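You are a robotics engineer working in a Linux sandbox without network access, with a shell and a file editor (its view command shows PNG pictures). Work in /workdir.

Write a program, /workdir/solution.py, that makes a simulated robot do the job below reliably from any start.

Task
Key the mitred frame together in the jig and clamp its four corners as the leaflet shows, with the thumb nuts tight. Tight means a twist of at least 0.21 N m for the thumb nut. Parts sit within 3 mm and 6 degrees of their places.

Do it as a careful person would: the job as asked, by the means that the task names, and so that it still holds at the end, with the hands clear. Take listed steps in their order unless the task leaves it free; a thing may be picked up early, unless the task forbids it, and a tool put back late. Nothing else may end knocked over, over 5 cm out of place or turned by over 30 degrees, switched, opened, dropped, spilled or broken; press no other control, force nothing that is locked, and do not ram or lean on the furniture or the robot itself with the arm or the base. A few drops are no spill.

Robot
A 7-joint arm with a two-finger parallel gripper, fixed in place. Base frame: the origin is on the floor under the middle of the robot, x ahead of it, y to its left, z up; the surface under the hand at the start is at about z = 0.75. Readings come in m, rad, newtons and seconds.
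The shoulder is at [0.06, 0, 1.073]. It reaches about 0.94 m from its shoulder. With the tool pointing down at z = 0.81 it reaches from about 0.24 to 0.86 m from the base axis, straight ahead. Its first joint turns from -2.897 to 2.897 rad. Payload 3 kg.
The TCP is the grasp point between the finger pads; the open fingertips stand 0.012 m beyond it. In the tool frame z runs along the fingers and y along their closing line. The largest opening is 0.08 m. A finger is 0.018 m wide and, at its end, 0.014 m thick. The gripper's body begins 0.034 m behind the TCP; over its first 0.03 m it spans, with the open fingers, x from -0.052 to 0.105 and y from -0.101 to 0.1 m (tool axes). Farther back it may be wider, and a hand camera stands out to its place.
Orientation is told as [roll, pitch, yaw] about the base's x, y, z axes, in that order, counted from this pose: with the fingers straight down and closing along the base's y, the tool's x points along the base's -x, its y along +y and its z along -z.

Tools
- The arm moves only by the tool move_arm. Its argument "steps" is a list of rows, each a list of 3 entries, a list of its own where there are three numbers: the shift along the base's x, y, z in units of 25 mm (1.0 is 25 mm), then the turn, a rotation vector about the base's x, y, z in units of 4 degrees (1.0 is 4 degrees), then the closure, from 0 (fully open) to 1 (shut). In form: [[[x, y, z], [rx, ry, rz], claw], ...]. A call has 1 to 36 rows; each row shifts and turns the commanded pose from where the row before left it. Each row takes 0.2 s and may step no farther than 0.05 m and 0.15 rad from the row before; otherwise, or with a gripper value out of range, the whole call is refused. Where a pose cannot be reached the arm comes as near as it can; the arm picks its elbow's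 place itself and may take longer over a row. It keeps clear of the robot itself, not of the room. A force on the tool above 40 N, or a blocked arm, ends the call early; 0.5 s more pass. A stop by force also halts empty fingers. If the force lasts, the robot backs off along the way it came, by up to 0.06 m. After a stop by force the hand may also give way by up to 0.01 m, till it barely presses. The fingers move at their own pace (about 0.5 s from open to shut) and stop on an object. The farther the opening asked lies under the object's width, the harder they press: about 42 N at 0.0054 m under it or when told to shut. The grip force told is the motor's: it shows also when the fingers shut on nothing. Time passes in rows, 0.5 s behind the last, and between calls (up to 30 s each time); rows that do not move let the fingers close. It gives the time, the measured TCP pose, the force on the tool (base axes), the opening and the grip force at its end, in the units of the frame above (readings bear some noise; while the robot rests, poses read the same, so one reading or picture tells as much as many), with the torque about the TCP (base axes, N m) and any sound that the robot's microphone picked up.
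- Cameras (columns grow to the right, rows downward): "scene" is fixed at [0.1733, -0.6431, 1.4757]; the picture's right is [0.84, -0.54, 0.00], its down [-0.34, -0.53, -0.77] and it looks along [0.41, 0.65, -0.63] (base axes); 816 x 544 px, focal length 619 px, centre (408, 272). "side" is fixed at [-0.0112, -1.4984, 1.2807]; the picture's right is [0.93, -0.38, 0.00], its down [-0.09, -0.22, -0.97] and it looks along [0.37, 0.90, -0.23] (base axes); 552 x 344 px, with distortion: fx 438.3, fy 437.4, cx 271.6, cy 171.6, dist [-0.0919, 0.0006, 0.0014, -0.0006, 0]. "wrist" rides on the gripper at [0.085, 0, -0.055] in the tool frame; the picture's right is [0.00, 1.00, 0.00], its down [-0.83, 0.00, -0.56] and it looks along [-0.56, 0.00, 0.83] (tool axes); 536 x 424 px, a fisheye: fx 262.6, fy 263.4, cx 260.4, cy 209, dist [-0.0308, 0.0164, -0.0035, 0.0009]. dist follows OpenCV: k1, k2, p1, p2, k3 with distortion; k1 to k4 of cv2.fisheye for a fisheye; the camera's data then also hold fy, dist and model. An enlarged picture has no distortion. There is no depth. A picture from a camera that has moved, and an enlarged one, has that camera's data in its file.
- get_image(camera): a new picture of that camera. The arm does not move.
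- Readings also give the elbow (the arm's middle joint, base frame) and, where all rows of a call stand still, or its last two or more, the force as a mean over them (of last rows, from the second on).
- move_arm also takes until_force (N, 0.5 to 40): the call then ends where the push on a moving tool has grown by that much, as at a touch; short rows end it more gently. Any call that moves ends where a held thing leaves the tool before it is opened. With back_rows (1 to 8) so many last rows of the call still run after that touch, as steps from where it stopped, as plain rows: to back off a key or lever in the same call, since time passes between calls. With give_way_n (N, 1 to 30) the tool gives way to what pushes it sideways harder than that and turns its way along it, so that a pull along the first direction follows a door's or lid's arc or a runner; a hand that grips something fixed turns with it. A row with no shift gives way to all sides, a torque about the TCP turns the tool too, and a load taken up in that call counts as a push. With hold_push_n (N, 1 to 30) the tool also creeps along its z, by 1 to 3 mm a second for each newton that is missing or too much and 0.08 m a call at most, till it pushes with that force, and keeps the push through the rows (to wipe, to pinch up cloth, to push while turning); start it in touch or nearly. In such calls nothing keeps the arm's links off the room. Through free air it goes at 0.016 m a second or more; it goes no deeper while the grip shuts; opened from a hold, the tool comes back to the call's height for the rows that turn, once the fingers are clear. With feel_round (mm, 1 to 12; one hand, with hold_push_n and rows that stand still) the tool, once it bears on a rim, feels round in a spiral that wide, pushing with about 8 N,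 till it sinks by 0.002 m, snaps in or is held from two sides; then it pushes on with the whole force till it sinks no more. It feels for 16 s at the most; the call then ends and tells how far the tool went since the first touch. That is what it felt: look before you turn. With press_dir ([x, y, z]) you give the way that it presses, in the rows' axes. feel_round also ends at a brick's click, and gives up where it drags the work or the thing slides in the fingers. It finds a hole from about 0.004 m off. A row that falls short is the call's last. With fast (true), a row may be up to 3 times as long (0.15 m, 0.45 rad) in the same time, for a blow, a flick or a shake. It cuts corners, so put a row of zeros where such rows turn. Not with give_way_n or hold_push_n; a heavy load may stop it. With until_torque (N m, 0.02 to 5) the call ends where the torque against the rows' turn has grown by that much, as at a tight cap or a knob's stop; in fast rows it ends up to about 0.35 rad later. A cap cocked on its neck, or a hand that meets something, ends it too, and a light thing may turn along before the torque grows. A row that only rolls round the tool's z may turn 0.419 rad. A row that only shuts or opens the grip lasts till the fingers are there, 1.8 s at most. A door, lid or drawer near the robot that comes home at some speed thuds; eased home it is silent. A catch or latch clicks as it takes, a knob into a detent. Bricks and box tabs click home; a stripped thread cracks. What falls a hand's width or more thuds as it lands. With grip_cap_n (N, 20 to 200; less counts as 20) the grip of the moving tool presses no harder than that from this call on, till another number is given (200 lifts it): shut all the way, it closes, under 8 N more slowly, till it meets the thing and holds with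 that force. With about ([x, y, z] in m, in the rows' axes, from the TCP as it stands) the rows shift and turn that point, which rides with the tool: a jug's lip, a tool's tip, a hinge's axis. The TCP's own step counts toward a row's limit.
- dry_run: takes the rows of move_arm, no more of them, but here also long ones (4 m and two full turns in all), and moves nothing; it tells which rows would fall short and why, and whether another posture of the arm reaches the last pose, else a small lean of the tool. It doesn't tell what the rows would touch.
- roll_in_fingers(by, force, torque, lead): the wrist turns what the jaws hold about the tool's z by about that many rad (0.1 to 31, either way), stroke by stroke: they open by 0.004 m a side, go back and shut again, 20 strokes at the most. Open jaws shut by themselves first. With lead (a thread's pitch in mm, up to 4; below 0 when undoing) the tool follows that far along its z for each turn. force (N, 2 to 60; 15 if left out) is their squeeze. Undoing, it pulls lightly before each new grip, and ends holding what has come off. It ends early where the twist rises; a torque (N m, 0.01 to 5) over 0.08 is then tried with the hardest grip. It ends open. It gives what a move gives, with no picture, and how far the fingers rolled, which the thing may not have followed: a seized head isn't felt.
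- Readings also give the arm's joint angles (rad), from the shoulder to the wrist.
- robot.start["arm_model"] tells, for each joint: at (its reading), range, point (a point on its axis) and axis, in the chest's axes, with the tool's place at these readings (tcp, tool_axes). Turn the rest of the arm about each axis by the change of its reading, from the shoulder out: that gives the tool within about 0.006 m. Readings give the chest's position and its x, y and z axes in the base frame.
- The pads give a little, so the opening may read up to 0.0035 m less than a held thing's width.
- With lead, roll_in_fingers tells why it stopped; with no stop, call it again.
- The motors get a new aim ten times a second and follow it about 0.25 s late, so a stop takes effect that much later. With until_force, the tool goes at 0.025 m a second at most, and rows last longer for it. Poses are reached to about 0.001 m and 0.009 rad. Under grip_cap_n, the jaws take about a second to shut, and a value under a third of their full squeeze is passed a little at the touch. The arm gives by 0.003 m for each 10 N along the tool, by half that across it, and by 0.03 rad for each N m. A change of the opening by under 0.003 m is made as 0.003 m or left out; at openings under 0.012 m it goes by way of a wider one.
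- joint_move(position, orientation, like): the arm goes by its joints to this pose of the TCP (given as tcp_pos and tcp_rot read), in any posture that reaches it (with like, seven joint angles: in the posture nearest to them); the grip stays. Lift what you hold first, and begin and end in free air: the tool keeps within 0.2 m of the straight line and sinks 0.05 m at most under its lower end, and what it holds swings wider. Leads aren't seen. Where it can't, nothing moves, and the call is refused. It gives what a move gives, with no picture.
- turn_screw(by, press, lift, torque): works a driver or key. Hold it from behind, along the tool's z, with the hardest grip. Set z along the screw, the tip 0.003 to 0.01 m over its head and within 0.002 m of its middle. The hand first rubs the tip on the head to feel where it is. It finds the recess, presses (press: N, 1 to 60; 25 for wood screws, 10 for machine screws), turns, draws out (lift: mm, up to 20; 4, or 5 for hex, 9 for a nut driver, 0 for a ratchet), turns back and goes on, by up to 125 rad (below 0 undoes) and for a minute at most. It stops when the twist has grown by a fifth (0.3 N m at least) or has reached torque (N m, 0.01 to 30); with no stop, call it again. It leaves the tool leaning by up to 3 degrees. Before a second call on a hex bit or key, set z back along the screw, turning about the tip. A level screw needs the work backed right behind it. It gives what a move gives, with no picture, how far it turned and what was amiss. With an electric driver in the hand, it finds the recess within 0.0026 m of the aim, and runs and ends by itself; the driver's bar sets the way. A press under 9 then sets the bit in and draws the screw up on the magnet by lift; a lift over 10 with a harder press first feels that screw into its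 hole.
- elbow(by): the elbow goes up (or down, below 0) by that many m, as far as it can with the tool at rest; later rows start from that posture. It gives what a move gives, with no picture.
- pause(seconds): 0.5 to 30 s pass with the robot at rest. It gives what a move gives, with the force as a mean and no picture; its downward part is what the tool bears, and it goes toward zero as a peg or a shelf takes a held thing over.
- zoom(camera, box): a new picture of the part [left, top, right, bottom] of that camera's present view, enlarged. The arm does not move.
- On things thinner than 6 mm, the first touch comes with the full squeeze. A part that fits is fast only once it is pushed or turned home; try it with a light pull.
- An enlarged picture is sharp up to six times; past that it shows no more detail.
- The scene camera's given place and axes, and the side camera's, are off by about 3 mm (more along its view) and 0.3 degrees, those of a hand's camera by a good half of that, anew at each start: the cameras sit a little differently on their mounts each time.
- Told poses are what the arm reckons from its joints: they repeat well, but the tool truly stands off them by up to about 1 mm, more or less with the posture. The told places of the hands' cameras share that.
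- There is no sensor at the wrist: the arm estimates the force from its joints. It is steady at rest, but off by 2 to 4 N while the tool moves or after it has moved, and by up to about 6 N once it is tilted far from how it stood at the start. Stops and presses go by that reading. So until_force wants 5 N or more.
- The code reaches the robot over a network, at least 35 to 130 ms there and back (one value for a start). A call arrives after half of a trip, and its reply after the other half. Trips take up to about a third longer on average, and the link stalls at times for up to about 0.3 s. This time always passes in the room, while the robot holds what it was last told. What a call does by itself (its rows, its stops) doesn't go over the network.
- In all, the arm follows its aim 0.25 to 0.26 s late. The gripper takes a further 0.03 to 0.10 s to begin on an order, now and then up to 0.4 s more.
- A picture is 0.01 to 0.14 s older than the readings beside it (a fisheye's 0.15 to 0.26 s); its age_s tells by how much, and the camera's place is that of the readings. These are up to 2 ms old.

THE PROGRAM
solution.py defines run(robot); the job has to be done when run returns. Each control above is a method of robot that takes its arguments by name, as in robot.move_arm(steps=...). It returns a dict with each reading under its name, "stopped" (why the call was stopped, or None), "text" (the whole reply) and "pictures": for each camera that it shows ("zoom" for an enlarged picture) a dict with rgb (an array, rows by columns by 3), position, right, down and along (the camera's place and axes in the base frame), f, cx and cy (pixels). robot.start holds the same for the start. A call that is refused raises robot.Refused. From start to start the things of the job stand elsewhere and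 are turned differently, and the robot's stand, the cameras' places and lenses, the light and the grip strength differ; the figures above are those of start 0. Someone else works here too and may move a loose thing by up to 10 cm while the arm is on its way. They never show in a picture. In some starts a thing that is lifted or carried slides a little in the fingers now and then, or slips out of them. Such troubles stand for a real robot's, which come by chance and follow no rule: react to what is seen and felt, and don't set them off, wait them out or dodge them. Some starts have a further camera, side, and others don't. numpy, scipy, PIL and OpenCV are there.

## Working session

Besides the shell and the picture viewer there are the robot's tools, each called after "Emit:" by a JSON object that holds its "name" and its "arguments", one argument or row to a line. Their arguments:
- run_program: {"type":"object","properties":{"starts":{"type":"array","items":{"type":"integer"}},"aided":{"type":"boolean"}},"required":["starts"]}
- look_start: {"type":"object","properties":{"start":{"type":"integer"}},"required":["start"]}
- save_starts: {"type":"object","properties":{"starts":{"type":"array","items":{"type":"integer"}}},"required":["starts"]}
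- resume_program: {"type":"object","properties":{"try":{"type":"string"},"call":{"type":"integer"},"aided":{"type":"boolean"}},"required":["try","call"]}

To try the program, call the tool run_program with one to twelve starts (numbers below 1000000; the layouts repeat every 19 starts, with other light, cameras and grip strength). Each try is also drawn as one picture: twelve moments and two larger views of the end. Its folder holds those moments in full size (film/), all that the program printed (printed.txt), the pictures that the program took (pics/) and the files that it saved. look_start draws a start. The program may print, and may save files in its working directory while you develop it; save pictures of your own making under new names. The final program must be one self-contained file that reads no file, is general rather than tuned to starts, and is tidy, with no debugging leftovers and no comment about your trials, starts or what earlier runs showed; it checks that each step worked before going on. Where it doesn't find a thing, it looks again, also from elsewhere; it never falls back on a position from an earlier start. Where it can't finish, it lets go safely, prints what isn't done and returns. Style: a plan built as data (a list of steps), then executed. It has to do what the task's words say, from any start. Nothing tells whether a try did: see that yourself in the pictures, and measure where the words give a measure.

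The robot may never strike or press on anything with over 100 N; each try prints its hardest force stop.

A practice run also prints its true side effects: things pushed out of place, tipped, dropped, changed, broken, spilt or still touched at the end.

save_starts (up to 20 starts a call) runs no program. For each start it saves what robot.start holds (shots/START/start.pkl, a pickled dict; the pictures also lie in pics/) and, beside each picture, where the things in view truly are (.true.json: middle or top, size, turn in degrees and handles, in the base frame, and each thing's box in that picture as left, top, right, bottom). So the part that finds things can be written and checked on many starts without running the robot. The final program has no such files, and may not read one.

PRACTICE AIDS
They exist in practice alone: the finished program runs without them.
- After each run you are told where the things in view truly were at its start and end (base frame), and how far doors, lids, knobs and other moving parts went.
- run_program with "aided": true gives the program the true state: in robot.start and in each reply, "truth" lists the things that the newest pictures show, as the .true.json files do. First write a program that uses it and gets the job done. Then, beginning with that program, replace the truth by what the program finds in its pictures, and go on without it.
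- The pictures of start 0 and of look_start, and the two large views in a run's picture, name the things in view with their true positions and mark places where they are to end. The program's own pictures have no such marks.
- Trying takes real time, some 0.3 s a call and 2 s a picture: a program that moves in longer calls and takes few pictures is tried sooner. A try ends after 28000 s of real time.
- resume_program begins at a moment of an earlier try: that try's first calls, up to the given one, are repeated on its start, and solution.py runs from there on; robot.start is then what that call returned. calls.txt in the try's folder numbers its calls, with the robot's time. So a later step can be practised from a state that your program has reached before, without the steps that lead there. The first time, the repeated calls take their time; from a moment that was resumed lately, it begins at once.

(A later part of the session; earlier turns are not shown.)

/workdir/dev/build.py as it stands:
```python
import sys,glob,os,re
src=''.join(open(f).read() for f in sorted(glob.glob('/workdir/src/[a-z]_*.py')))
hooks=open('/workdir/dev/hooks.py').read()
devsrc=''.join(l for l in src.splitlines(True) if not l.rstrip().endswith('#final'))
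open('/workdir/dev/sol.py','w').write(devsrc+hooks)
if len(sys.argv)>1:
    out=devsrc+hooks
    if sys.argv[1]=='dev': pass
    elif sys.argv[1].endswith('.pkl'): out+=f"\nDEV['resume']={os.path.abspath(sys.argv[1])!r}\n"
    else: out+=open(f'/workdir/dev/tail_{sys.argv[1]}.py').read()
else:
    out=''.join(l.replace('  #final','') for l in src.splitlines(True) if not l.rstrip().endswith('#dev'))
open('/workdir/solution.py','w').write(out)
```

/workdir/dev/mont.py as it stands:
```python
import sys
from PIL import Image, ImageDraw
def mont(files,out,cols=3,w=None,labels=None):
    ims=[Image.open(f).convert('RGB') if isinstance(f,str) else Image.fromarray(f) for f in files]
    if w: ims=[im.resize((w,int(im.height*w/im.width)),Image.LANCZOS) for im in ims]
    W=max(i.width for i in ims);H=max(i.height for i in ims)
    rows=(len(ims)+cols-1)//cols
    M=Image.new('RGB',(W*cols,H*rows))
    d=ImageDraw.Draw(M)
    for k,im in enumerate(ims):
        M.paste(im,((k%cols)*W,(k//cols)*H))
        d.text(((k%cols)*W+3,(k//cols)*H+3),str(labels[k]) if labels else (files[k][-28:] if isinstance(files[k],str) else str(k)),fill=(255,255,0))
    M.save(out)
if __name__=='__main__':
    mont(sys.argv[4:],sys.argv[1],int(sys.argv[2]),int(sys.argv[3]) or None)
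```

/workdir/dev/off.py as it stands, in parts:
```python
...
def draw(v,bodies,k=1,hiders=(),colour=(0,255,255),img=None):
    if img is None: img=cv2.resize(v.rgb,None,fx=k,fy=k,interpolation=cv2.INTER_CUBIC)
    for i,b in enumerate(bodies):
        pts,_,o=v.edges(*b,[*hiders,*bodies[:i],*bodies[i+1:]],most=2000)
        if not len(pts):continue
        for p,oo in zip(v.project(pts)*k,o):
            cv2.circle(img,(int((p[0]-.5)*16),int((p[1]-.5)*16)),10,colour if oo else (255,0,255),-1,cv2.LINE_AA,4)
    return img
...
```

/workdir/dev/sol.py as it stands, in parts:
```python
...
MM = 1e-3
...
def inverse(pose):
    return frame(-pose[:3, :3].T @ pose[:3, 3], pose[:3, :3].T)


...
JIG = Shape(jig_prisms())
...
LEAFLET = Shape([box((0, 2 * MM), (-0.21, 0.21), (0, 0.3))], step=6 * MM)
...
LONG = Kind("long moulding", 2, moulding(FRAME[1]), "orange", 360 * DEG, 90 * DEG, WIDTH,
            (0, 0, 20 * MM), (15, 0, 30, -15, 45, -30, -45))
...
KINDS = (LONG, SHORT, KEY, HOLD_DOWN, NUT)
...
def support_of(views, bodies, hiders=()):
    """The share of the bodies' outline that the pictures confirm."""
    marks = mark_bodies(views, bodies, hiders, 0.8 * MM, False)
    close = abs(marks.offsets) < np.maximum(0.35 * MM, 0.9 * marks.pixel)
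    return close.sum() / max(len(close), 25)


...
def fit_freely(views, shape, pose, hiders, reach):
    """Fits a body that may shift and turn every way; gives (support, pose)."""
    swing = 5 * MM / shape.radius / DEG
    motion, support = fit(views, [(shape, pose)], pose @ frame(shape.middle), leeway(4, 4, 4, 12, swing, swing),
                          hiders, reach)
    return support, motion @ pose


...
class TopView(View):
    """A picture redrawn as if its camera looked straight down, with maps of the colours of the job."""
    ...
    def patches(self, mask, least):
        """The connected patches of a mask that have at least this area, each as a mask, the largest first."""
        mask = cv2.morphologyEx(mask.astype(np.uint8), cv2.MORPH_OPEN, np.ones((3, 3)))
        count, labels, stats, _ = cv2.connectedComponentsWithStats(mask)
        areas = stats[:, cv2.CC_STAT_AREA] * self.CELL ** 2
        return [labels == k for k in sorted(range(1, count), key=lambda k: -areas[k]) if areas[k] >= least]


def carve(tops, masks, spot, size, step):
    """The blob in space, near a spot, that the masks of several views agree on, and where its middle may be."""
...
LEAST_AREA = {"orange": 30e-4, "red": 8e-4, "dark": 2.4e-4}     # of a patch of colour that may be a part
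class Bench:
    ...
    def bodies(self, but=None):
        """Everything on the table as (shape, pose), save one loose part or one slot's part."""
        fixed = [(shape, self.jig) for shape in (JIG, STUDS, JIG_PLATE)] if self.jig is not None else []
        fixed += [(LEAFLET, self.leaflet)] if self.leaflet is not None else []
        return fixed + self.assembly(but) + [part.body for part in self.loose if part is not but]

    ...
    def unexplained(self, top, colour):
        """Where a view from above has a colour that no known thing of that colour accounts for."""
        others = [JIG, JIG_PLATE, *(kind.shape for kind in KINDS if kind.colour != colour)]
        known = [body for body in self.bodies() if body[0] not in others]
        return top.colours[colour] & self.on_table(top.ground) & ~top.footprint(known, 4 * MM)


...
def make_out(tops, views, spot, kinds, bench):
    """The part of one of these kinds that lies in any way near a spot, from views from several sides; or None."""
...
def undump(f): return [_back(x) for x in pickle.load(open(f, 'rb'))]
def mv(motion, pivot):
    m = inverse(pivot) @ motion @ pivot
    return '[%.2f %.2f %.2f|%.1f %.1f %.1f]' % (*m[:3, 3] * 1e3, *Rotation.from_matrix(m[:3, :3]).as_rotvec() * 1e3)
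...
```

```bash
cd /workdir; cat dev/hooks.py dev/tail_drops.py dev/off.py dev/ed.py dev/lg dev/py; ls dev
```

```text
import os, time, pickle
DEV = dict(n=0, arm=None, file=None, t0=time.time(), snaps=True)
def _f(a):
    if isinstance(a, np.ndarray): return np.array2string(a, precision=4 if abs(a).max(initial=0) < 1.2 else 2, suppress_small=True, separator=',', max_line_width=200).replace(' ', '')
    if isinstance(a, (float, np.floating)): return '%.3f' % a
    return str(a).replace('np.float64', '')
def log(*a, quiet=True):
    t = DEV['arm'].reading['time_s'] if DEV['arm'] else 0
    line = '%6.1f ' % t + ' '.join(_f(x) for x in a)
    if DEV['file'] is None: DEV['file'] = open('log.txt', 'w') if 'runs' in os.getcwd() or DEV['arm'] else open('/tmp/log.txt', 'w')
    DEV['file'].write(line + '\n'); DEV['file'].flush()
    if not quiet: print(line)
def snap(v, bodies, name, hiders=()):
    if not DEV['snaps'] or not DEV['arm']: return
    k = 1 if v.fisheye is None else 2
    img = cv2.resize(v.rgb, None, fx=k, fy=k, interpolation=cv2.INTER_CUBIC)
    for i, b in enumerate(bodies):
        pts, _, o = v.edges(*b, [*hiders, *bodies[:i], *bodies[i + 1:]], most=2000)
        if not len(pts): continue
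        for p, oo in zip(v.project(pts) * k, o):
            cv2.circle(img, (int((p[0] - .5) * 16), int((p[1] - .5) * 16)), 12, (0, 255, 255) if oo else (255, 0, 255), -1, cv2.LINE_AA, 4)
    os.makedirs('snaps', exist_ok=True); DEV['n'] += 1
    cv2.imwrite('snaps/%03d_%05d_%s.jpg' % (DEV['n'], DEV['arm'].reading['time_s'], name), img[..., ::-1], [1, 85])
def _plain(a):
    if isinstance(a, View): return ('view', a.rgb, a.pose, a.focal, a.centre, a.fisheye, a.hand, a.opening)
    if isinstance(a, Bench): return ('bench', a.jig, a.leaflet, [(KINDS.index(p.kind), p.pose, p.support) for p in a.loose], [(s.name, p) for s, p in a.fitted.items()])
    if isinstance(a, list): return [_plain(x) for x in a]
    return a
def _back(a):
    if isinstance(a, tuple) and len(a) and isinstance(a[0], str):
        if a[0] == 'view': return View(*a[1:])
        b = Bench(); b.jig, b.leaflet = a[1:3]; b.loose = [Part(KINDS[k], p, s) for k, p, s in a[3]]
        b.fitted = {next(s for s in SLOTS if s.name == n): p for n, p in a[4]}
        return b
    if isinstance(a, list): return [_back(x) for x in a]
    return a
def dump(name, *a):
    if not DEV['arm'] or not DEV.get('dump'): return
    os.makedirs('dumps', exist_ok=True); DEV['d'] = DEV.get('d', 0) + 1
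    pickle.dump([_plain(x) for x in a], open('dumps/%03d_%s.pkl' % (DEV['d'], name), 'wb'))
def undump(f): return [_back(x) for x in pickle.load(open(f, 'rb'))]
def mv(motion, pivot):
    m = inverse(pivot) @ motion @ pivot
    return '[%.2f %.2f %.2f|%.1f %.1f %.1f]' % (*m[:3, 3] * 1e3, *Rotation.from_matrix(m[:3, :3]).as_rotvec() * 1e3)
class Counted:
    def __init__(self, robot): self._r = robot; self.start = robot.start; self.Refused = robot.Refused; self.calls = 0
    def __getattr__(self, name):
        f = getattr(self._r, name)
        def g(**k):
            self.calls += 1
            return f(**k)
        return g
def checkpoint(w, step=None):
    a = w.arm; os.makedirs('ck', exist_ok=True)
    pickle.dump((_plain(w.bench), a.lens, a.camera_error, a.offset, a.goal, a.closure, a.reading, w.eyes.table_colour,
                 w.held and (KINDS.index(w.held.kind), w.held.pose), a.robot.calls, PLAN.index(step) if step in PLAN else 99), open('ck/%d.pkl' % a.robot.calls, 'wb'))
    log('checkpoint', a.robot.calls, step and step.name, 'real', time.time() - DEV['t0'])
def restore(robot, f):
    b, lens, ce, off, goal, cl, reading, tc, held, calls, DEV['first'] = pickle.load(open(f, 'rb'))
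    robot.start = dict(reading, pictures={'wrist': lens}); robot.calls = calls
    w = Worker(robot); a = w.arm
    w.bench.__dict__.update(_back(b).__dict__)
    a.camera_error, a.offset, a.goal, a.closure, w.eyes.table_colour = ce, off, goal, cl, tc
    w.held = held and Part(KINDS[held[0]], held[1])
    return w
def dev_worker(robot):
    DEV['dump'] = True
    w = restore(Counted(robot), DEV['resume']) if DEV.get('resume') else Worker(Counted(robot))
    DEV['arm'] = w.arm
    return w, DEV.get('first', 0)
def dev_picked(w, slot):
    """Practice drops, at random."""
    if not DEV.get('drop_p'): return
    a = w.arm
    rng = DEV.setdefault('rng', np.random.default_rng(int(abs(w.bench.jig[1, 3]) * 1e6) + DEV.get('seed', 0)))
    if slot in DEV.setdefault('dropped', []): return
    DEV['dropped'].append(slot)
    if rng.random() > DEV['drop_p'].get(slot.kind.name, 0): return
    if rng.random() < DEV.get('on_jig', 0.6): at = carry(w.bench.jig, [rng.uniform(-0.16, 0.1), rng.uniform(-0.18, 0.18), 0])
    else: at = a.goal[:3, 3] + 0.4 * rng.random() * (w.bench.jig[:3, 3] - a.goal[:3, 3])
    lean = rng.uniform(-25, 50) * (rng.random() < DEV.get('lean_p', 0.5)) * (0.2 if slot.kind.shape.radius > 0.05 else 1)
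    hand = hand_pose(at, bearing(at) + np.clip(roll_of(a.goal), -1, 2.5)) @ frame(axes=turn((0, lean * DEG, 0)))
    box = w.held.kind.shape.extents[None]
    hand = raised(hand, TABLE + 0.052 - lowest(hand @ w.held.pose, box))
    heading = rng.uniform(0, 6.28)
    d = np.array([np.cos(heading), np.sin(heading), 0]) * 0.035
    ob = w.bench.obstacles()
    while min(min(gap(ob, shifted(hand, k * d) @ w.held.pose, box), room_for(ob, shifted(hand, k * d), 0.08)) for k in np.arange(-2, 1.1, 0.25)) < 0.012:
        hand = shifted(hand, [-0.001, 0, 0.005])
    if min(ease_of(shifted(hand, k * d)) for k in (-2, 1)) < 0.3: return
    w.travel(shifted(hand, -2 * d))
    row = lambda c: [(d / 0.025).tolist(), STILL, c]
    a.call(a.robot.move_arm, steps=[row(1), row(0.1), row(0.1), [STILL, STILL, 0.1], [[0, 0, 1], STILL, 0.1], [STILL, STILL, 1], [STILL, STILL, 1], [STILL, STILL, 1]])
    log('DROPPED', w.held.kind.name, 'lean', lean, 'jig axes', carry(inverse(w.bench.jig), hand[:3, 3]), quiet=False)
    w.mind_load()

import json
DEV.update(json.load(open('/workdir/dev/conf.json')))
import sys,glob,time,json
sys.path.insert(0,'/workdir/dev')
from sol import *
from common import load_pic,load_start
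from mont import mont
from PIL import Image
np.set_printoptions(precision=3,suppress=True,linewidth=160)
def lv(path,err=np.eye(4),opening=0.08):
    p=load_pic(path)
    told=frame(p['position'],np.array([p['right'],p['down'],p['along']]).T)
    told[:3,:3]=Rotation.from_matrix(told[:3,:3]).as_matrix()
    v=View(p['rgb'],told@err,(p['f'],p.get('fy',p['f'])),(p['cx'],p['cy']),p['dist'] if p.get('model')=='fisheye' else None,told@inverse(MOUNT),opening)
    v.told=told;v.path=path
    return v
def draw(v,bodies,k=1,hiders=(),colour=(0,255,255),img=None):
    if img is None: img=cv2.resize(v.rgb,None,fx=k,fy=k,interpolation=cv2.INTER_CUBIC)
    for i,b in enumerate(bodies):
        pts,_,o=v.edges(*b,[*hiders,*bodies[:i],*bodies[i+1:]],most=2000)
        if not len(pts):continue
        for p,oo in zip(v.project(pts)*k,o):
            cv2.circle(img,(int((p[0]-.5)*16),int((p[1]-.5)*16)),10,colour if oo else (255,0,255),-1,cv2.LINE_AA,4)
    return img
def masks(t):
    img=t.rgb.copy()//2
    for n,c in dict(red=(255,0,0),orange=(255,160,0),green=(0,255,0),white=(255,255,255),dark=(0,120,255)).items():
        img[t.colours[n]]=c
    img[~t.valid]//=3
    return img
NAMES={'long mitred moulding':LONG,'short mitred moulding':SHORT,'butterfly key':KEY,'corner hold-down':HOLD_DOWN,'thumb nut':NUT}
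def truth(s):
    out=[]
    for t in load_start(s%19)[1]:
        k=NAMES.get(t['name'])
        if k: out.append(Part(k,flat(*t['centre'][:2],0.75,t['yaw']*DEG)@frame(-k.shape.middle*[1,1,0])))
    return out
def match(kind,pose,tr):
    c=carry(pose,kind.shape.middle)
    return any(p.kind is kind and np.linalg.norm((p.middle-c)[:2])<0.007 and abs(wrap(yaw_of(p.pose)-yaw_of(pose),kind.period))<8*DEG for p in tr)
import sol
def bench_at(f):
    return sol._back(pickle.load(open(f,'rb'))[0])
def sub(f, a, b, n=1):
    f='/workdir/src/'+f
    s=open(f).read()
    assert s.count(a)>=1, (f,a)
    assert n!=1 or s.count(a)==1, (f,a,s.count(a))
    open(f,'w').write(s.replace(a,b))
def cut(f, a, b, new):
    f='/workdir/src/'+f
    s=open(f).read(); i=s.index(a); j=s.index(b,i) if b else len(s)
    open(f,'w').write(s[:i]+new+s[j:])
A,P,V,R,B,G,W,H=[x+'.py' for x in 'a_geom b_parts c_vision d_arm e_bench f_grips g_worker h_plan'.split()]
#!/bin/bash
# lg run from to [width] [exclude]
grep -v "patch\|still${5:+\\|$5}" /workdir/runs/$1/log.txt | awk -v a=$2 -v b=$3 '$1>=a && $1<=b' | cut -c1-${4:-200}
#!/bin/bash
PYTHONPATH=$PYTHONPATH:/workdir/dev OMP_NUM_THREADS=1 OPENBLAS_NUM_THREADS=1 exec python3 "$@"
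__pycache__
basic.py
bench_id.py
build.py
common.py
conf.json
dims.py
ed.py
hooks.py
lg
m1.py
m2.py
m3.py
m4.py
mont.py
off.py
py
sol.py
t_cal.py
t_cal2.py
t_grips.py
tail_collect.py
tail_drops.py
tail_exp.py
tail_survey.py
tail_try.py
v0.py
v1.py
```

```bash
cd /workdir; grep -h "gone" runs/018_*/log.txt | cut -c1-100 | head -40; echo; grep -h "oddities \[(\|make out\|DROPPED" runs/019_start3/log.txt | cut -c1-330 | head -30; ls runs/019_start3/dumps | head -50; ls runs/019_start3/pics | head -5;  ls runs/019_start3/pics | wc -l; du -sh runs; df -h /workdir | tail -1
```

```text
  84.9 gone long moulding [0.6446,0.3885,0.7591]
  92.2 gone butterfly key [0.8379,0.1747,0.7644]
  33.0 gone thumb nut [0.6566,-0.3679,0.7595]
 461.7 gone thumb nut [0.531,-0.271,0.7595]
 128.6 gone short moulding [0.6971,0.5358,0.759]
 427.3 gone thumb nut [0.6298,-0.4064,0.7595]
 763.0 gone thumb nut [0.6301,-0.4062,0.7595]

  78.5 DROPPED long moulding lean 0.000 jig axes [0.0329,0.0875,0.0737]
 115.5 oddities [([(0.712), (0.165)], 'orange'), ([(0.71), (0.167)], 'orange'), ([(0.688), (0.199)], 'orange'), ([(0.708), (0.152)], 'orange'), ([(0.662), (0.211)], 'orange')]
 130.7 make out long moulding 0.572 [0.7039,0.1595,0.7831] up [0.0238,0.9997,-0.0021] blob 2176 [0.7237,0.1427,0.7783]
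 179.9 make out long moulding 0.433 [0.7148,0.1466,0.7843] up [-0.0606,0.9933,0.0982] blob 2722 [0.7157,0.1506,0.7789]
 229.3 make out long moulding 0.455 [0.7112,0.1451,0.7498] up [-0.1983,-0.9801,-0.0124] blob 2999 [0.7133,0.1523,0.7804]
 292.3 oddities [([(0.712), (0.171)], 'orange'), ([(0.708), (0.174)], 'orange'), ([(0.758), (0.15)], 'orange')]
 308.4 make out long moulding 0.846 [0.7043,0.1596,0.785] up [-0.0035,1.,-0.0029] blob 1939 [0.7192,0.1496,0.774]
 407.1 oddities [([(0.389), (0.169)], 'orange'), ([(0.39), (0.167)], 'orange'), ([(0.39), (0.169)], 'orange'), ([(0.434), (0.092)], 'orange')]
 423.1 make out long moulding 0.774 [0.389,0.1652,0.7684] up [-0.0184,0.9998,0.0087] blob 1366 [0.4025,0.1521,0.7685]
 539.7 oddities [([(0.41), (0.184)], 'orange'), ([(0.404), (0.189)], 'orange'), ([(0.417), (0.175)], 'orange')]
 555.8 make out long moulding 0.249 [0.4806,0.1932,0.7941] up [-0.8231,-0.565,0.0565] blob 379 [0.4934,0.193,0.775]
 639.4 oddities [([(0.433), (0.184)], 'orange'), ([(0.403), (0.189)], 'orange'), ([(0.418), (0.175)], 'orange'), ([(0.562), (-0.177)], 'red')]
 655.0 make out long moulding 0.269 [0.4614,0.1859,0.7661] up [-0.5829,-0.8115,-0.0416] blob 551 [0.4922,0.1909,0.7773]
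 702.0 make out long moulding 0.271 [0.4901,0.1896,0.7836] up [0.8704,-0.4858,0.0802] blob 432 [0.4968,0.1909,0.7752]
 783.0 oddities [([(0.437), (0.183)], 'orange'), ([(0.408), (0.187)], 'orange'), ([(0.42), (0.176)], 'orange')]
 798.6 make out long moulding 0.251 [0.4763,0.187,0.7504] up [-0.5645,0.8247,-0.0337] blob 510 [0.4939,0.1913,0.7769]
 844.6 make out long moulding 0.308 [0.4862,0.1902,0.792] up [0.8742,-0.4853,-0.0164] blob 443 [0.496,0.1911,0.7756]
 925.8 oddities [([(0.437), (0.183)], 'orange'), ([(0.409), (0.187)], 'orange'), ([(0.42), (0.175)], 'orange')]
 941.2 make out long moulding 0.275 [0.4734,0.1885,0.7651] up [0.5892,-0.8076,0.0254] blob 549 [0.492,0.1914,0.7779]
 987.1 make out long moulding 0.270 [0.4887,0.1928,0.7894] up [-0.8718,-0.4898,0.0055] blob 446 [0.4965,0.1912,0.7751]
1065.6 oddities [([(0.437), (0.183)], 'orange'), ([(0.408), (0.187)], 'orange'), ([(0.42), (0.176)], 'orange')]
1081.1 make out long moulding 0.261 [0.4625,0.1843,0.7667] up [-0.5844,0.8,0.1357] blob 529 [0.493,0.1914,0.7776]
1126.5 make out long moulding 0.270 [0.4641,0.1877,0.7729] up [-0.6216,-0.7829,0.026] blob 440 [0.4971,0.191,0.7754]
1205.9 oddities [([(0.437), (0.183)], 'orange'), ([(0.409), (0.187)], 'orange'), ([(0.42), (0.175)], 'orange')]
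1221.4 make out long moulding 0.312 [0.4663,0.1877,0.7709] up [0.2782,0.9601,-0.0296] blob 577 [0.4904,0.1913,0.7776]
1266.3 make out long moulding 0.273 [0.4582,0.1872,0.7682] up [0.6688,-0.743,-0.0266] blob 470 [0.4956,0.1912,0.7759]
1342.1 oddities [([(0.438), (0.183)], 'orange'), ([(0.409), (0.187)], 'orange'), ([(0.42), (0.175)], 'orange')]
1357.6 make out long moulding 0.245 [0.471,0.1849,0.7621] up [0.6003,-0.7918,0.1125] blob 495 [0.4943,0.1914,0.7777]
1400.4 make out long moulding 0.317 [0.4817,0.1897,0.8] up [-0.8742,-0.4853,0.0173] blob 426 [0.4962,0.191,0.7759]
1473.7 oddities [([(0.436), (0.183)], 'orange'), ([(0.408), (0.187)], 'orange'), ([(0.42), (0.175)], 'orange')]
001_stray.pkl
002_stray.pkl
003_stray.pkl
004_stray.pkl
005_stray.pkl
006_stray.pkl
007_stray.pkl
008_stray.pkl
009_stray.pkl
010_stray.pkl
011_stray.pkl
012_stray.pkl
013_stray.pkl
014_stray.pkl
015_stray.pkl
016_stray.pkl
017_stray.pkl
018_stray.pkl
019_stray.pkl
020_stray.pkl
021_stray.pkl
022_stray.pkl
023_stray.pkl
024_stray.pkl
000_scene.json
000_scene.png
000_side.json
000_side.png
000_wrist.json
1058
3.3G	runs
/dev/vda        252G  4.7G   77G   6% /
```

```bash
cd /workdir; grep -h "oddities \[(\|make out\|DROPPED" runs/019_start7/log.txt | cut -c1-330 | head -30; ls runs/019_start7/dumps | head -50
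```

```text
 190.8 DROPPED short moulding lean 0.729 jig axes [-0.1137,0.2471,0.0604]
 261.4 DROPPED butterfly key lean 0.000 jig axes [-0.0008,-0.1968,0.0655]
 324.8 DROPPED butterfly key lean -17.504 jig axes [-0.1288,-0.1382,0.0862]
 373.2 DROPPED butterfly key lean 23.674 jig axes [0.016,0.1618,0.0811]
 405.2 oddities [([(0.746), (0.234)], 'dark'), ([(0.727), (-0.036)], 'dark'), ([(0.98), (0.188)], 'dark'), ([(0.759), (0.326)], 'dark'), ([(0.664), (-0.175)], 'dark'), ([(0.628), (-0.174)], 'dark'), ([(0.801), (0.174)], 'dark'), ([(0.709), (-0.015)], 'dark'), ([(0.998), (0.207)], 'dark'), ([(0.797), (-0.205)], 'dark'), ([(0.761)
 421.7 make out butterfly key 0.257 [0.7553,0.2318,0.7569] up [-0.9175,0.1196,0.3793] blob 462 [0.7491,0.2343,0.7626]
 464.4 make out butterfly key 0.299 [0.7883,0.2316,0.7564] up [-0.9382,0.1087,0.3285] blob 522 [0.7752,0.2334,0.763]
 506.2 make out butterfly key 0.244 [0.6647,0.2312,0.7557] up [-0.9975,-0.0701,0.0087] blob 681 [0.6634,0.2341,0.7635]
 549.5 make out butterfly key 0.152 [0.7813,0.1946,0.8091] up [0.5469,0.5979,0.5859] blob 110 [0.7758,0.2292,0.7674]
 592.0 oddities [([(0.767), (0.234)], 'dark'), ([(0.76), (0.323)], 'dark'), ([(0.759), (0.18)], 'dark'), ([(0.953), (0.19)], 'dark'), ([(0.769), (0.124)], 'dark'), ([(0.698), (0.017)], 'dark'), ([(0.761), (0.317)], 'dark'), ([(0.766), (0.128)], 'dark'), ([(0.879), (-0.148)], 'dark'), ([(0.776), (0.238)], 'dark'), ([(0.76), (0.33
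 608.8 make out butterfly key 0.188 [0.8209,0.2334,0.7547] up [-0.8775,0.0673,0.4749] blob 709 [0.7955,0.2334,0.7641]
 651.4 make out butterfly key 0.765 [0.7638,0.3282,0.7582] up [0.0313,0.9993,-0.0221] blob 424 [0.7648,0.3277,0.7631]
 757.5 DROPPED hold-down lean 38.728 jig axes [-0.0682,-0.2247,0.0715]
 814.4 DROPPED hold-down lean 0.000 jig axes [-0.0022,0.1683,0.0709]
001_stray.pkl
002_stray.pkl
003_stray.pkl
004_stray.pkl
005_stray.pkl
006_stray.pkl
007_held.pkl
008_held.pkl
009_held.pkl
010_held.pkl
011_held.pkl
012_held.pkl
013_held.pkl
014_held.pkl
```

```bash
cd /workdir; python3 dev/build.py dev; cat > /tmp/t1.py <<'E'
from off import *
ims=[]
for n in (1,5,6):
    src,tc,views,spot,ks,bench=undump(f'runs/019_start7/dumps/00{n}_stray.pkl')
    for v in src[:2]:
        top=TopView(v,tc)
        light=(top.logs-top.table_colour).mean(2)
        img=top.rgb.copy()
        for p in top.patches(bench.unexplained(top,'dark'),0.7*LEAST_AREA['dark']):
            ringm=(cv2.dilate(p.astype(np.uint8),np.ones((11,11)))>0)&~(cv2.dilate(p.astype(np.uint8),np.ones((5,5)))>0)
            d=cv2.distanceTransform(p.astype(np.uint8),cv2.DIST_L2,5).max()*2
            print(n,top.ground[p].mean(0)[:2],'area',p.sum()*4,'light %.2f p20 %.2f ring %.2f depth %.1f'%(np.median(light[p]),np.percentile(light[p],20),np.median(light[ringm]),d),np.median((top.logs-top.table_colour)[p],0))
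            cs,_=cv2.findContours(p.astype(np.uint8),cv2.RETR_EXTERNAL,cv2.CHAIN_APPROX_NONE); cv2.drawContours(img,cs,-1,(0,255,255),1)
        ims.append(img)
Image.fromarray(np.vstack([np.hstack(ims[:3]),np.hstack(ims[3:])])).save('viz/t1.png')
E
dev/py /tmp/t1.py
```

```text
1 [0.716 0.235] area 5104 light -0.67 p20 -0.97 ring 0.03 depth 12.0 [-0.566 -0.623 -0.8  ]
1 [0.76 0.33] area 1104 light -0.78 p20 -1.03 ring -0.36 depth 16.8 [-0.737 -0.807 -0.814]
1 [0.769 0.171] area 1004 light -0.59 p20 -1.22 ring -0.04 depth 6.0 [-0.455 -0.543 -0.776]
1 [ 0.763 -0.053] area 432 light -0.61 p20 -1.14 ring -0.17 depth 6.0 [-0.66  -0.515 -0.693]
1 [ 0.784 -0.175] area 312 light -0.37 p20 -0.58 ring -0.16 depth 12.0 [-0.307 -0.412 -0.386]
1 [0.633 0.168] area 204 light -0.85 p20 -1.15 ring 0.15 depth 6.0 [-0.904 -0.859 -0.848]
1 [0.774 0.233] area 1924 light -0.82 p20 -1.02 ring -0.12 depth 8.0 [-0.743 -0.803 -0.9  ]
1 [0.766 0.181] area 1324 light -0.52 p20 -0.73 ring 0.01 depth 8.0 [-0.356 -0.453 -0.73 ]
1 [0.761 0.321] area 1128 light -0.78 p20 -0.96 ring -0.27 depth 14.8 [-0.709 -0.804 -0.827]
1 [0.767 0.11 ] area 816 light -0.33 p20 -0.45 ring -0.19 depth 8.4 [-0.476 -0.208 -0.311]
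5 [0.746 0.234] area 4620 light -0.58 p20 -0.81 ring -0.01 depth 12.0 [-0.486 -0.545 -0.718]
5 [0.66  0.025] area 1208 light -0.69 p20 -0.82 ring 0.46 depth 6.0 [-0.624 -0.643 -0.801]
5 [0.791 0.172] area 676 light -0.59 p20 -1.54 ring -0.09 depth 8.0 [-0.436 -0.539 -0.803]
5 [0.762 0.322] area 400 light -0.67 p20 -0.73 ring -0.09 depth 7.2 [-0.564 -0.7   -0.743]
5 [0.991 0.225] area 224 light -0.57 p20 -0.58 ring -0.53 depth 6.0 [-0.532 -0.566 -0.603]
5 [0.631 0.167] area 216 light -0.84 p20 -0.99 ring 0.22 depth 6.0 [-0.792 -0.812 -0.857]
5 [0.791 0.233] area 1440 light -0.72 p20 -0.91 ring -0.18 depth 6.0 [-0.673 -0.709 -0.767]
5 [0.763 0.32 ] area 1080 light -0.75 p20 -0.95 ring -0.21 depth 16.8 [-0.68  -0.78  -0.802]
5 [0.787 0.18 ] area 848 light -0.53 p20 -1.00 ring -0.07 depth 8.0 [-0.406 -0.479 -0.724]
5 [0.776 0.621] area 200 light -0.27 p20 -0.28 ring -0.24 depth 6.0 [-0.252 -0.271 -0.296]
6 [0.72  0.237] area 7044 light -0.76 p20 -0.94 ring 0.11 depth 14.0 [-0.634 -0.714 -0.934]
6 [0.662 0.005] area 1556 light -0.67 p20 -0.82 ring 0.28 depth 7.2 [-0.639 -0.628 -0.704]
6 [1.022 0.199] area 556 light -0.72 p20 -0.76 ring -0.56 depth 6.0 [-0.702 -0.716 -0.752]
6 [0.802 0.167] area 508 light -1.28 p20 -1.70 ring -0.07 depth 8.0 [-1.13  -1.229 -1.387]
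6 [0.934 0.196] area 496 light -0.69 p20 -0.76 ring -0.25 depth 10.0 [-0.685 -0.668 -0.706]
6 [0.759 0.325] area 416 light -0.89 p20 -0.94 ring -0.35 depth 6.4 [-0.794 -0.92  -0.966]
6 [0.765 0.345] area 320 light -0.86 p20 -1.06 ring -0.41 depth 6.4 [-0.83  -0.856 -0.887]
6 [0.631 0.165] area 256 light -1.11 p20 -1.37 ring 0.16 depth 7.2 [-1.06  -1.074 -1.139]
6 [0.777 0.235] area 2792 light -0.87 p20 -1.17 ring -0.15 depth 10.0 [-0.828 -0.869 -0.917]
6 [0.765 0.325] area 856 light -0.87 p20 -0.99 ring -0.40 depth 10.0 [-0.794 -0.886 -0.932]
6 [0.939 0.194] area 372 light -0.52 p20 -0.63 ring -0.31 depth 6.0 [-0.507 -0.516 -0.533]
```

View /workdir/viz/t1.png

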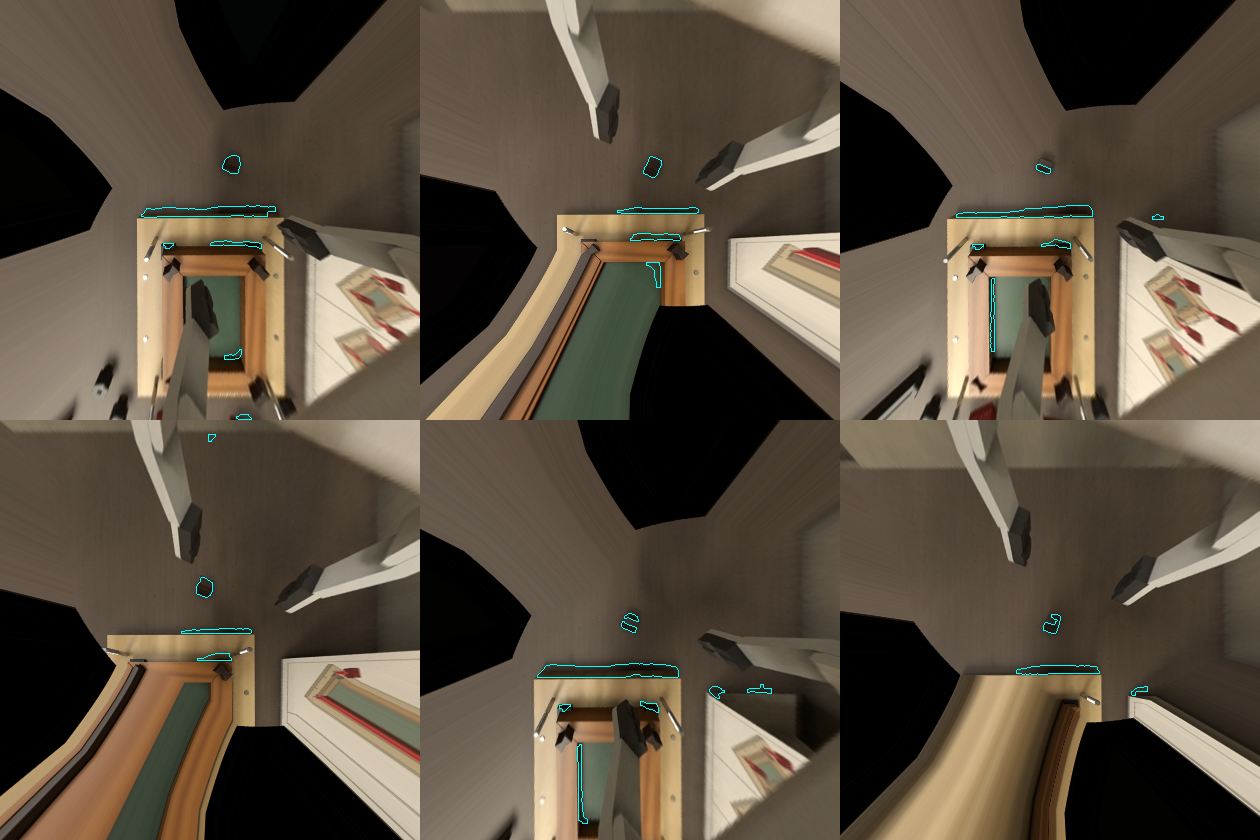

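```bash
cd /workdir; cat > /tmp/t2.py <<'E'
from off import *
src,tc,views,spot,ks,bench=undump('runs/019_start3/dumps/004_stray.pkl')
tops=[TopView(v,tc) for v in src]
t=time.time(); good=make_out(tops,views,spot,[KINDS[k] for k in ks],bench); print(time.time()-t)
ims=[]
for n in (1,2,3):
    src,tc,views,spot,ks,bench=undump(f'runs/019_start3/dumps/00{n}_stray.pkl')
    hid=[b for b in bench.bodies() if b[0] not in (JIG,LEAFLET)]
    s,p=fit_freely(views,LONG.shape,good.pose,hid,2*MM)
    print(n,spot,s,mv(p@inverse(good.pose),good.pose),[round(support_of([v],[(LONG.shape,p)],hid),2) for v in views])
    if n<3: ims.append(np.hstack([draw(v,[(LONG.shape,p)],hiders=hid) for v in views]))
Image.fromarray(np.vstack(ims)).save('viz/t1.png')
E
dev/py /tmp/t2.py
```

```text
   0.0 make out long moulding 0.846 [0.7043,0.1596,0.785] up [-0.0035,1.,-0.0029] blob 1939 [0.7192,0.1496,0.774]
30.64990520477295
1 [0.708 0.152 0.765] 0.8569131832797428 [0.35 0.11 0.02|-2.5 -2.0 -0.9] [np.float64(0.92), np.float64(0.9), np.float64(0.75)]
2 [0.688 0.199 0.765] 0.8117443868739206 [-0.30 0.12 -0.27|1.8 -1.7 0.9] [np.float64(0.68), np.float64(0.92), np.float64(0.85)]
3 [0.662 0.211 0.765] 0.818359375 [-0.32 -0.12 -0.31|-0.8 -1.6 -0.5] [np.float64(0.77), np.float64(0.95), np.float64(0.77)]
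```

View /workdir/viz/t1.png

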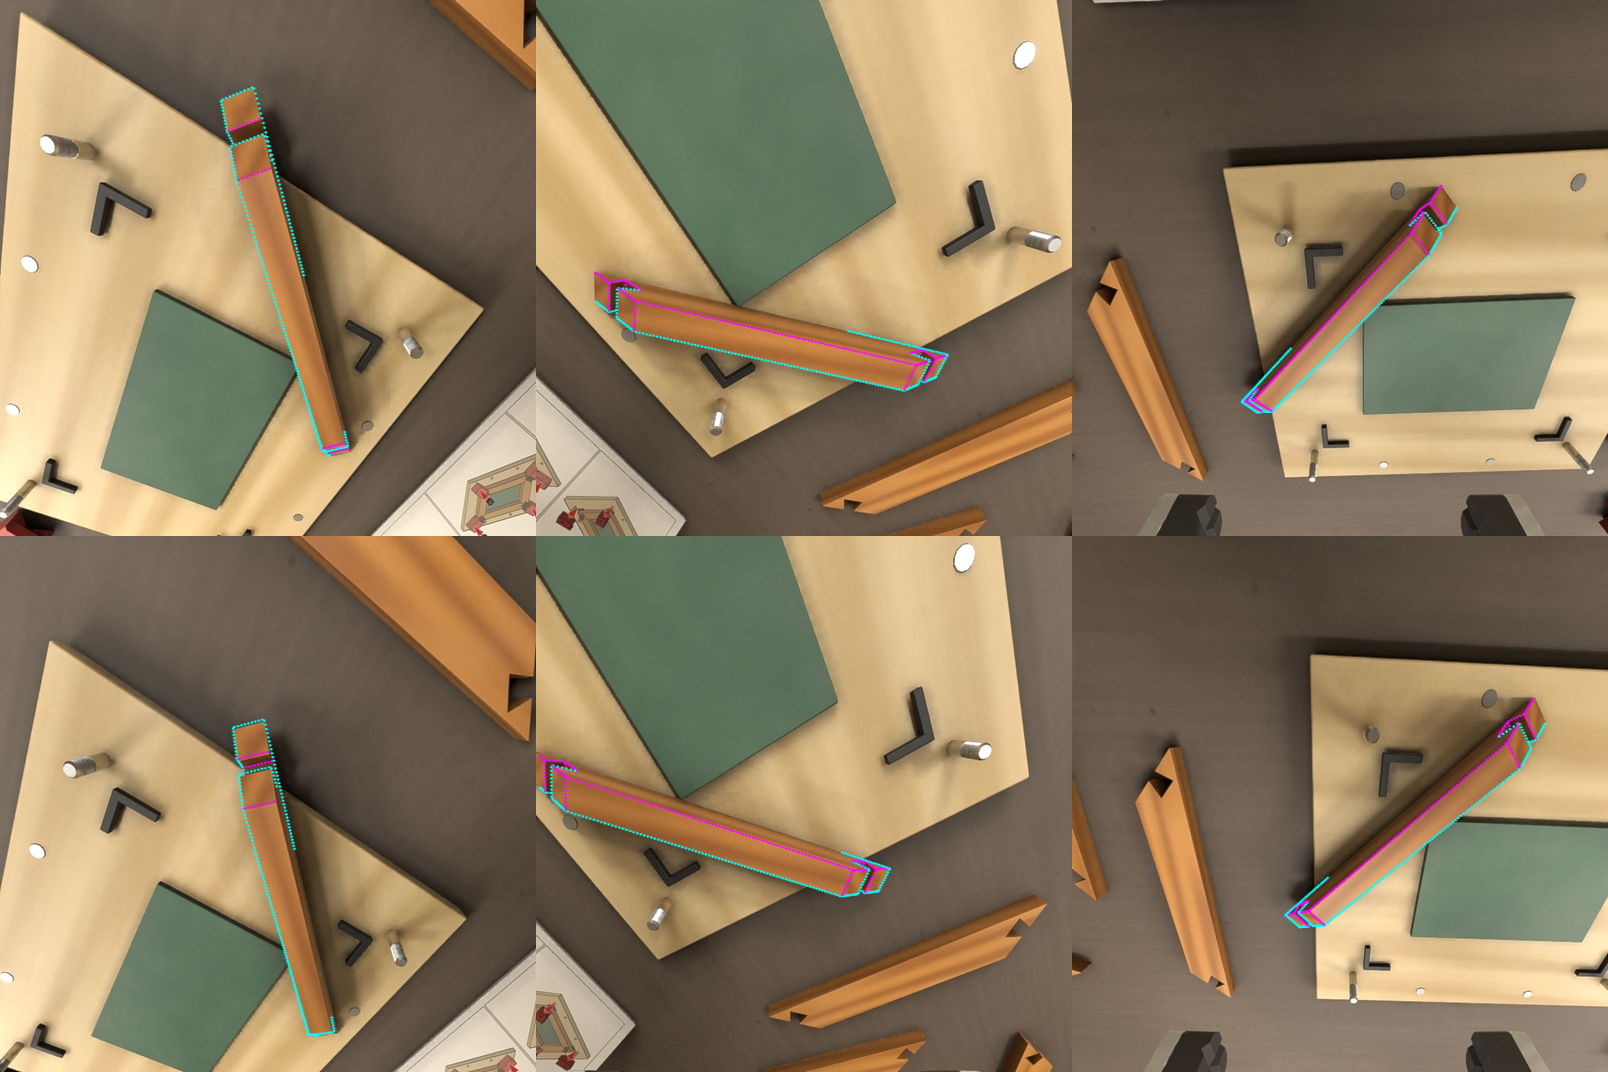

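```bash
cd /workdir; cat > /tmp/t3.py <<'E'
from off import *
ims=[]
for n in (1,3,5):
    src,tc,views,spot,ks,bench=undump(f'runs/019_start3/dumps/00{n}_stray.pkl')
    tops=[TopView(v,tc) for v in src]
    ms=[bench.unexplained(t,'orange') for t in tops]
    blob,near=carve(tops,ms,spot,LONG.shape.radius,4*MM)
    w,vv=np.linalg.eigh(np.cov(blob.T)); loc=blob@vv
    print(n,blob.mean(0),vv[:,2],np.ptp(loc,axis=0),(loc.min(0)+loc.max(0))/2@vv.T)
    row=[]
    for t,m in zip(tops,ms):
        img=t.rgb.copy(); img[m]=img[m]//2+np.array([0,0,127],np.uint8); row.append(img)
    ims.append(np.hstack(row))
Image.fromarray(np.vstack(ims)).save('viz/t1.png')
E
dev/py /tmp/t3.py
```

```text
1 [0.724 0.143 0.778] [-0.681  0.731 -0.043] [0.024 0.071 0.24 ] [0.704 0.16  0.785]
3 [0.713 0.152 0.78 ] [-0.693  0.721 -0.027] [0.023 0.075 0.24 ] [0.706 0.158 0.788]
5 [0.402 0.152 0.769] [-0.565  0.825 -0.033] [0.023 0.054 0.229] [0.389 0.169 0.777]
```

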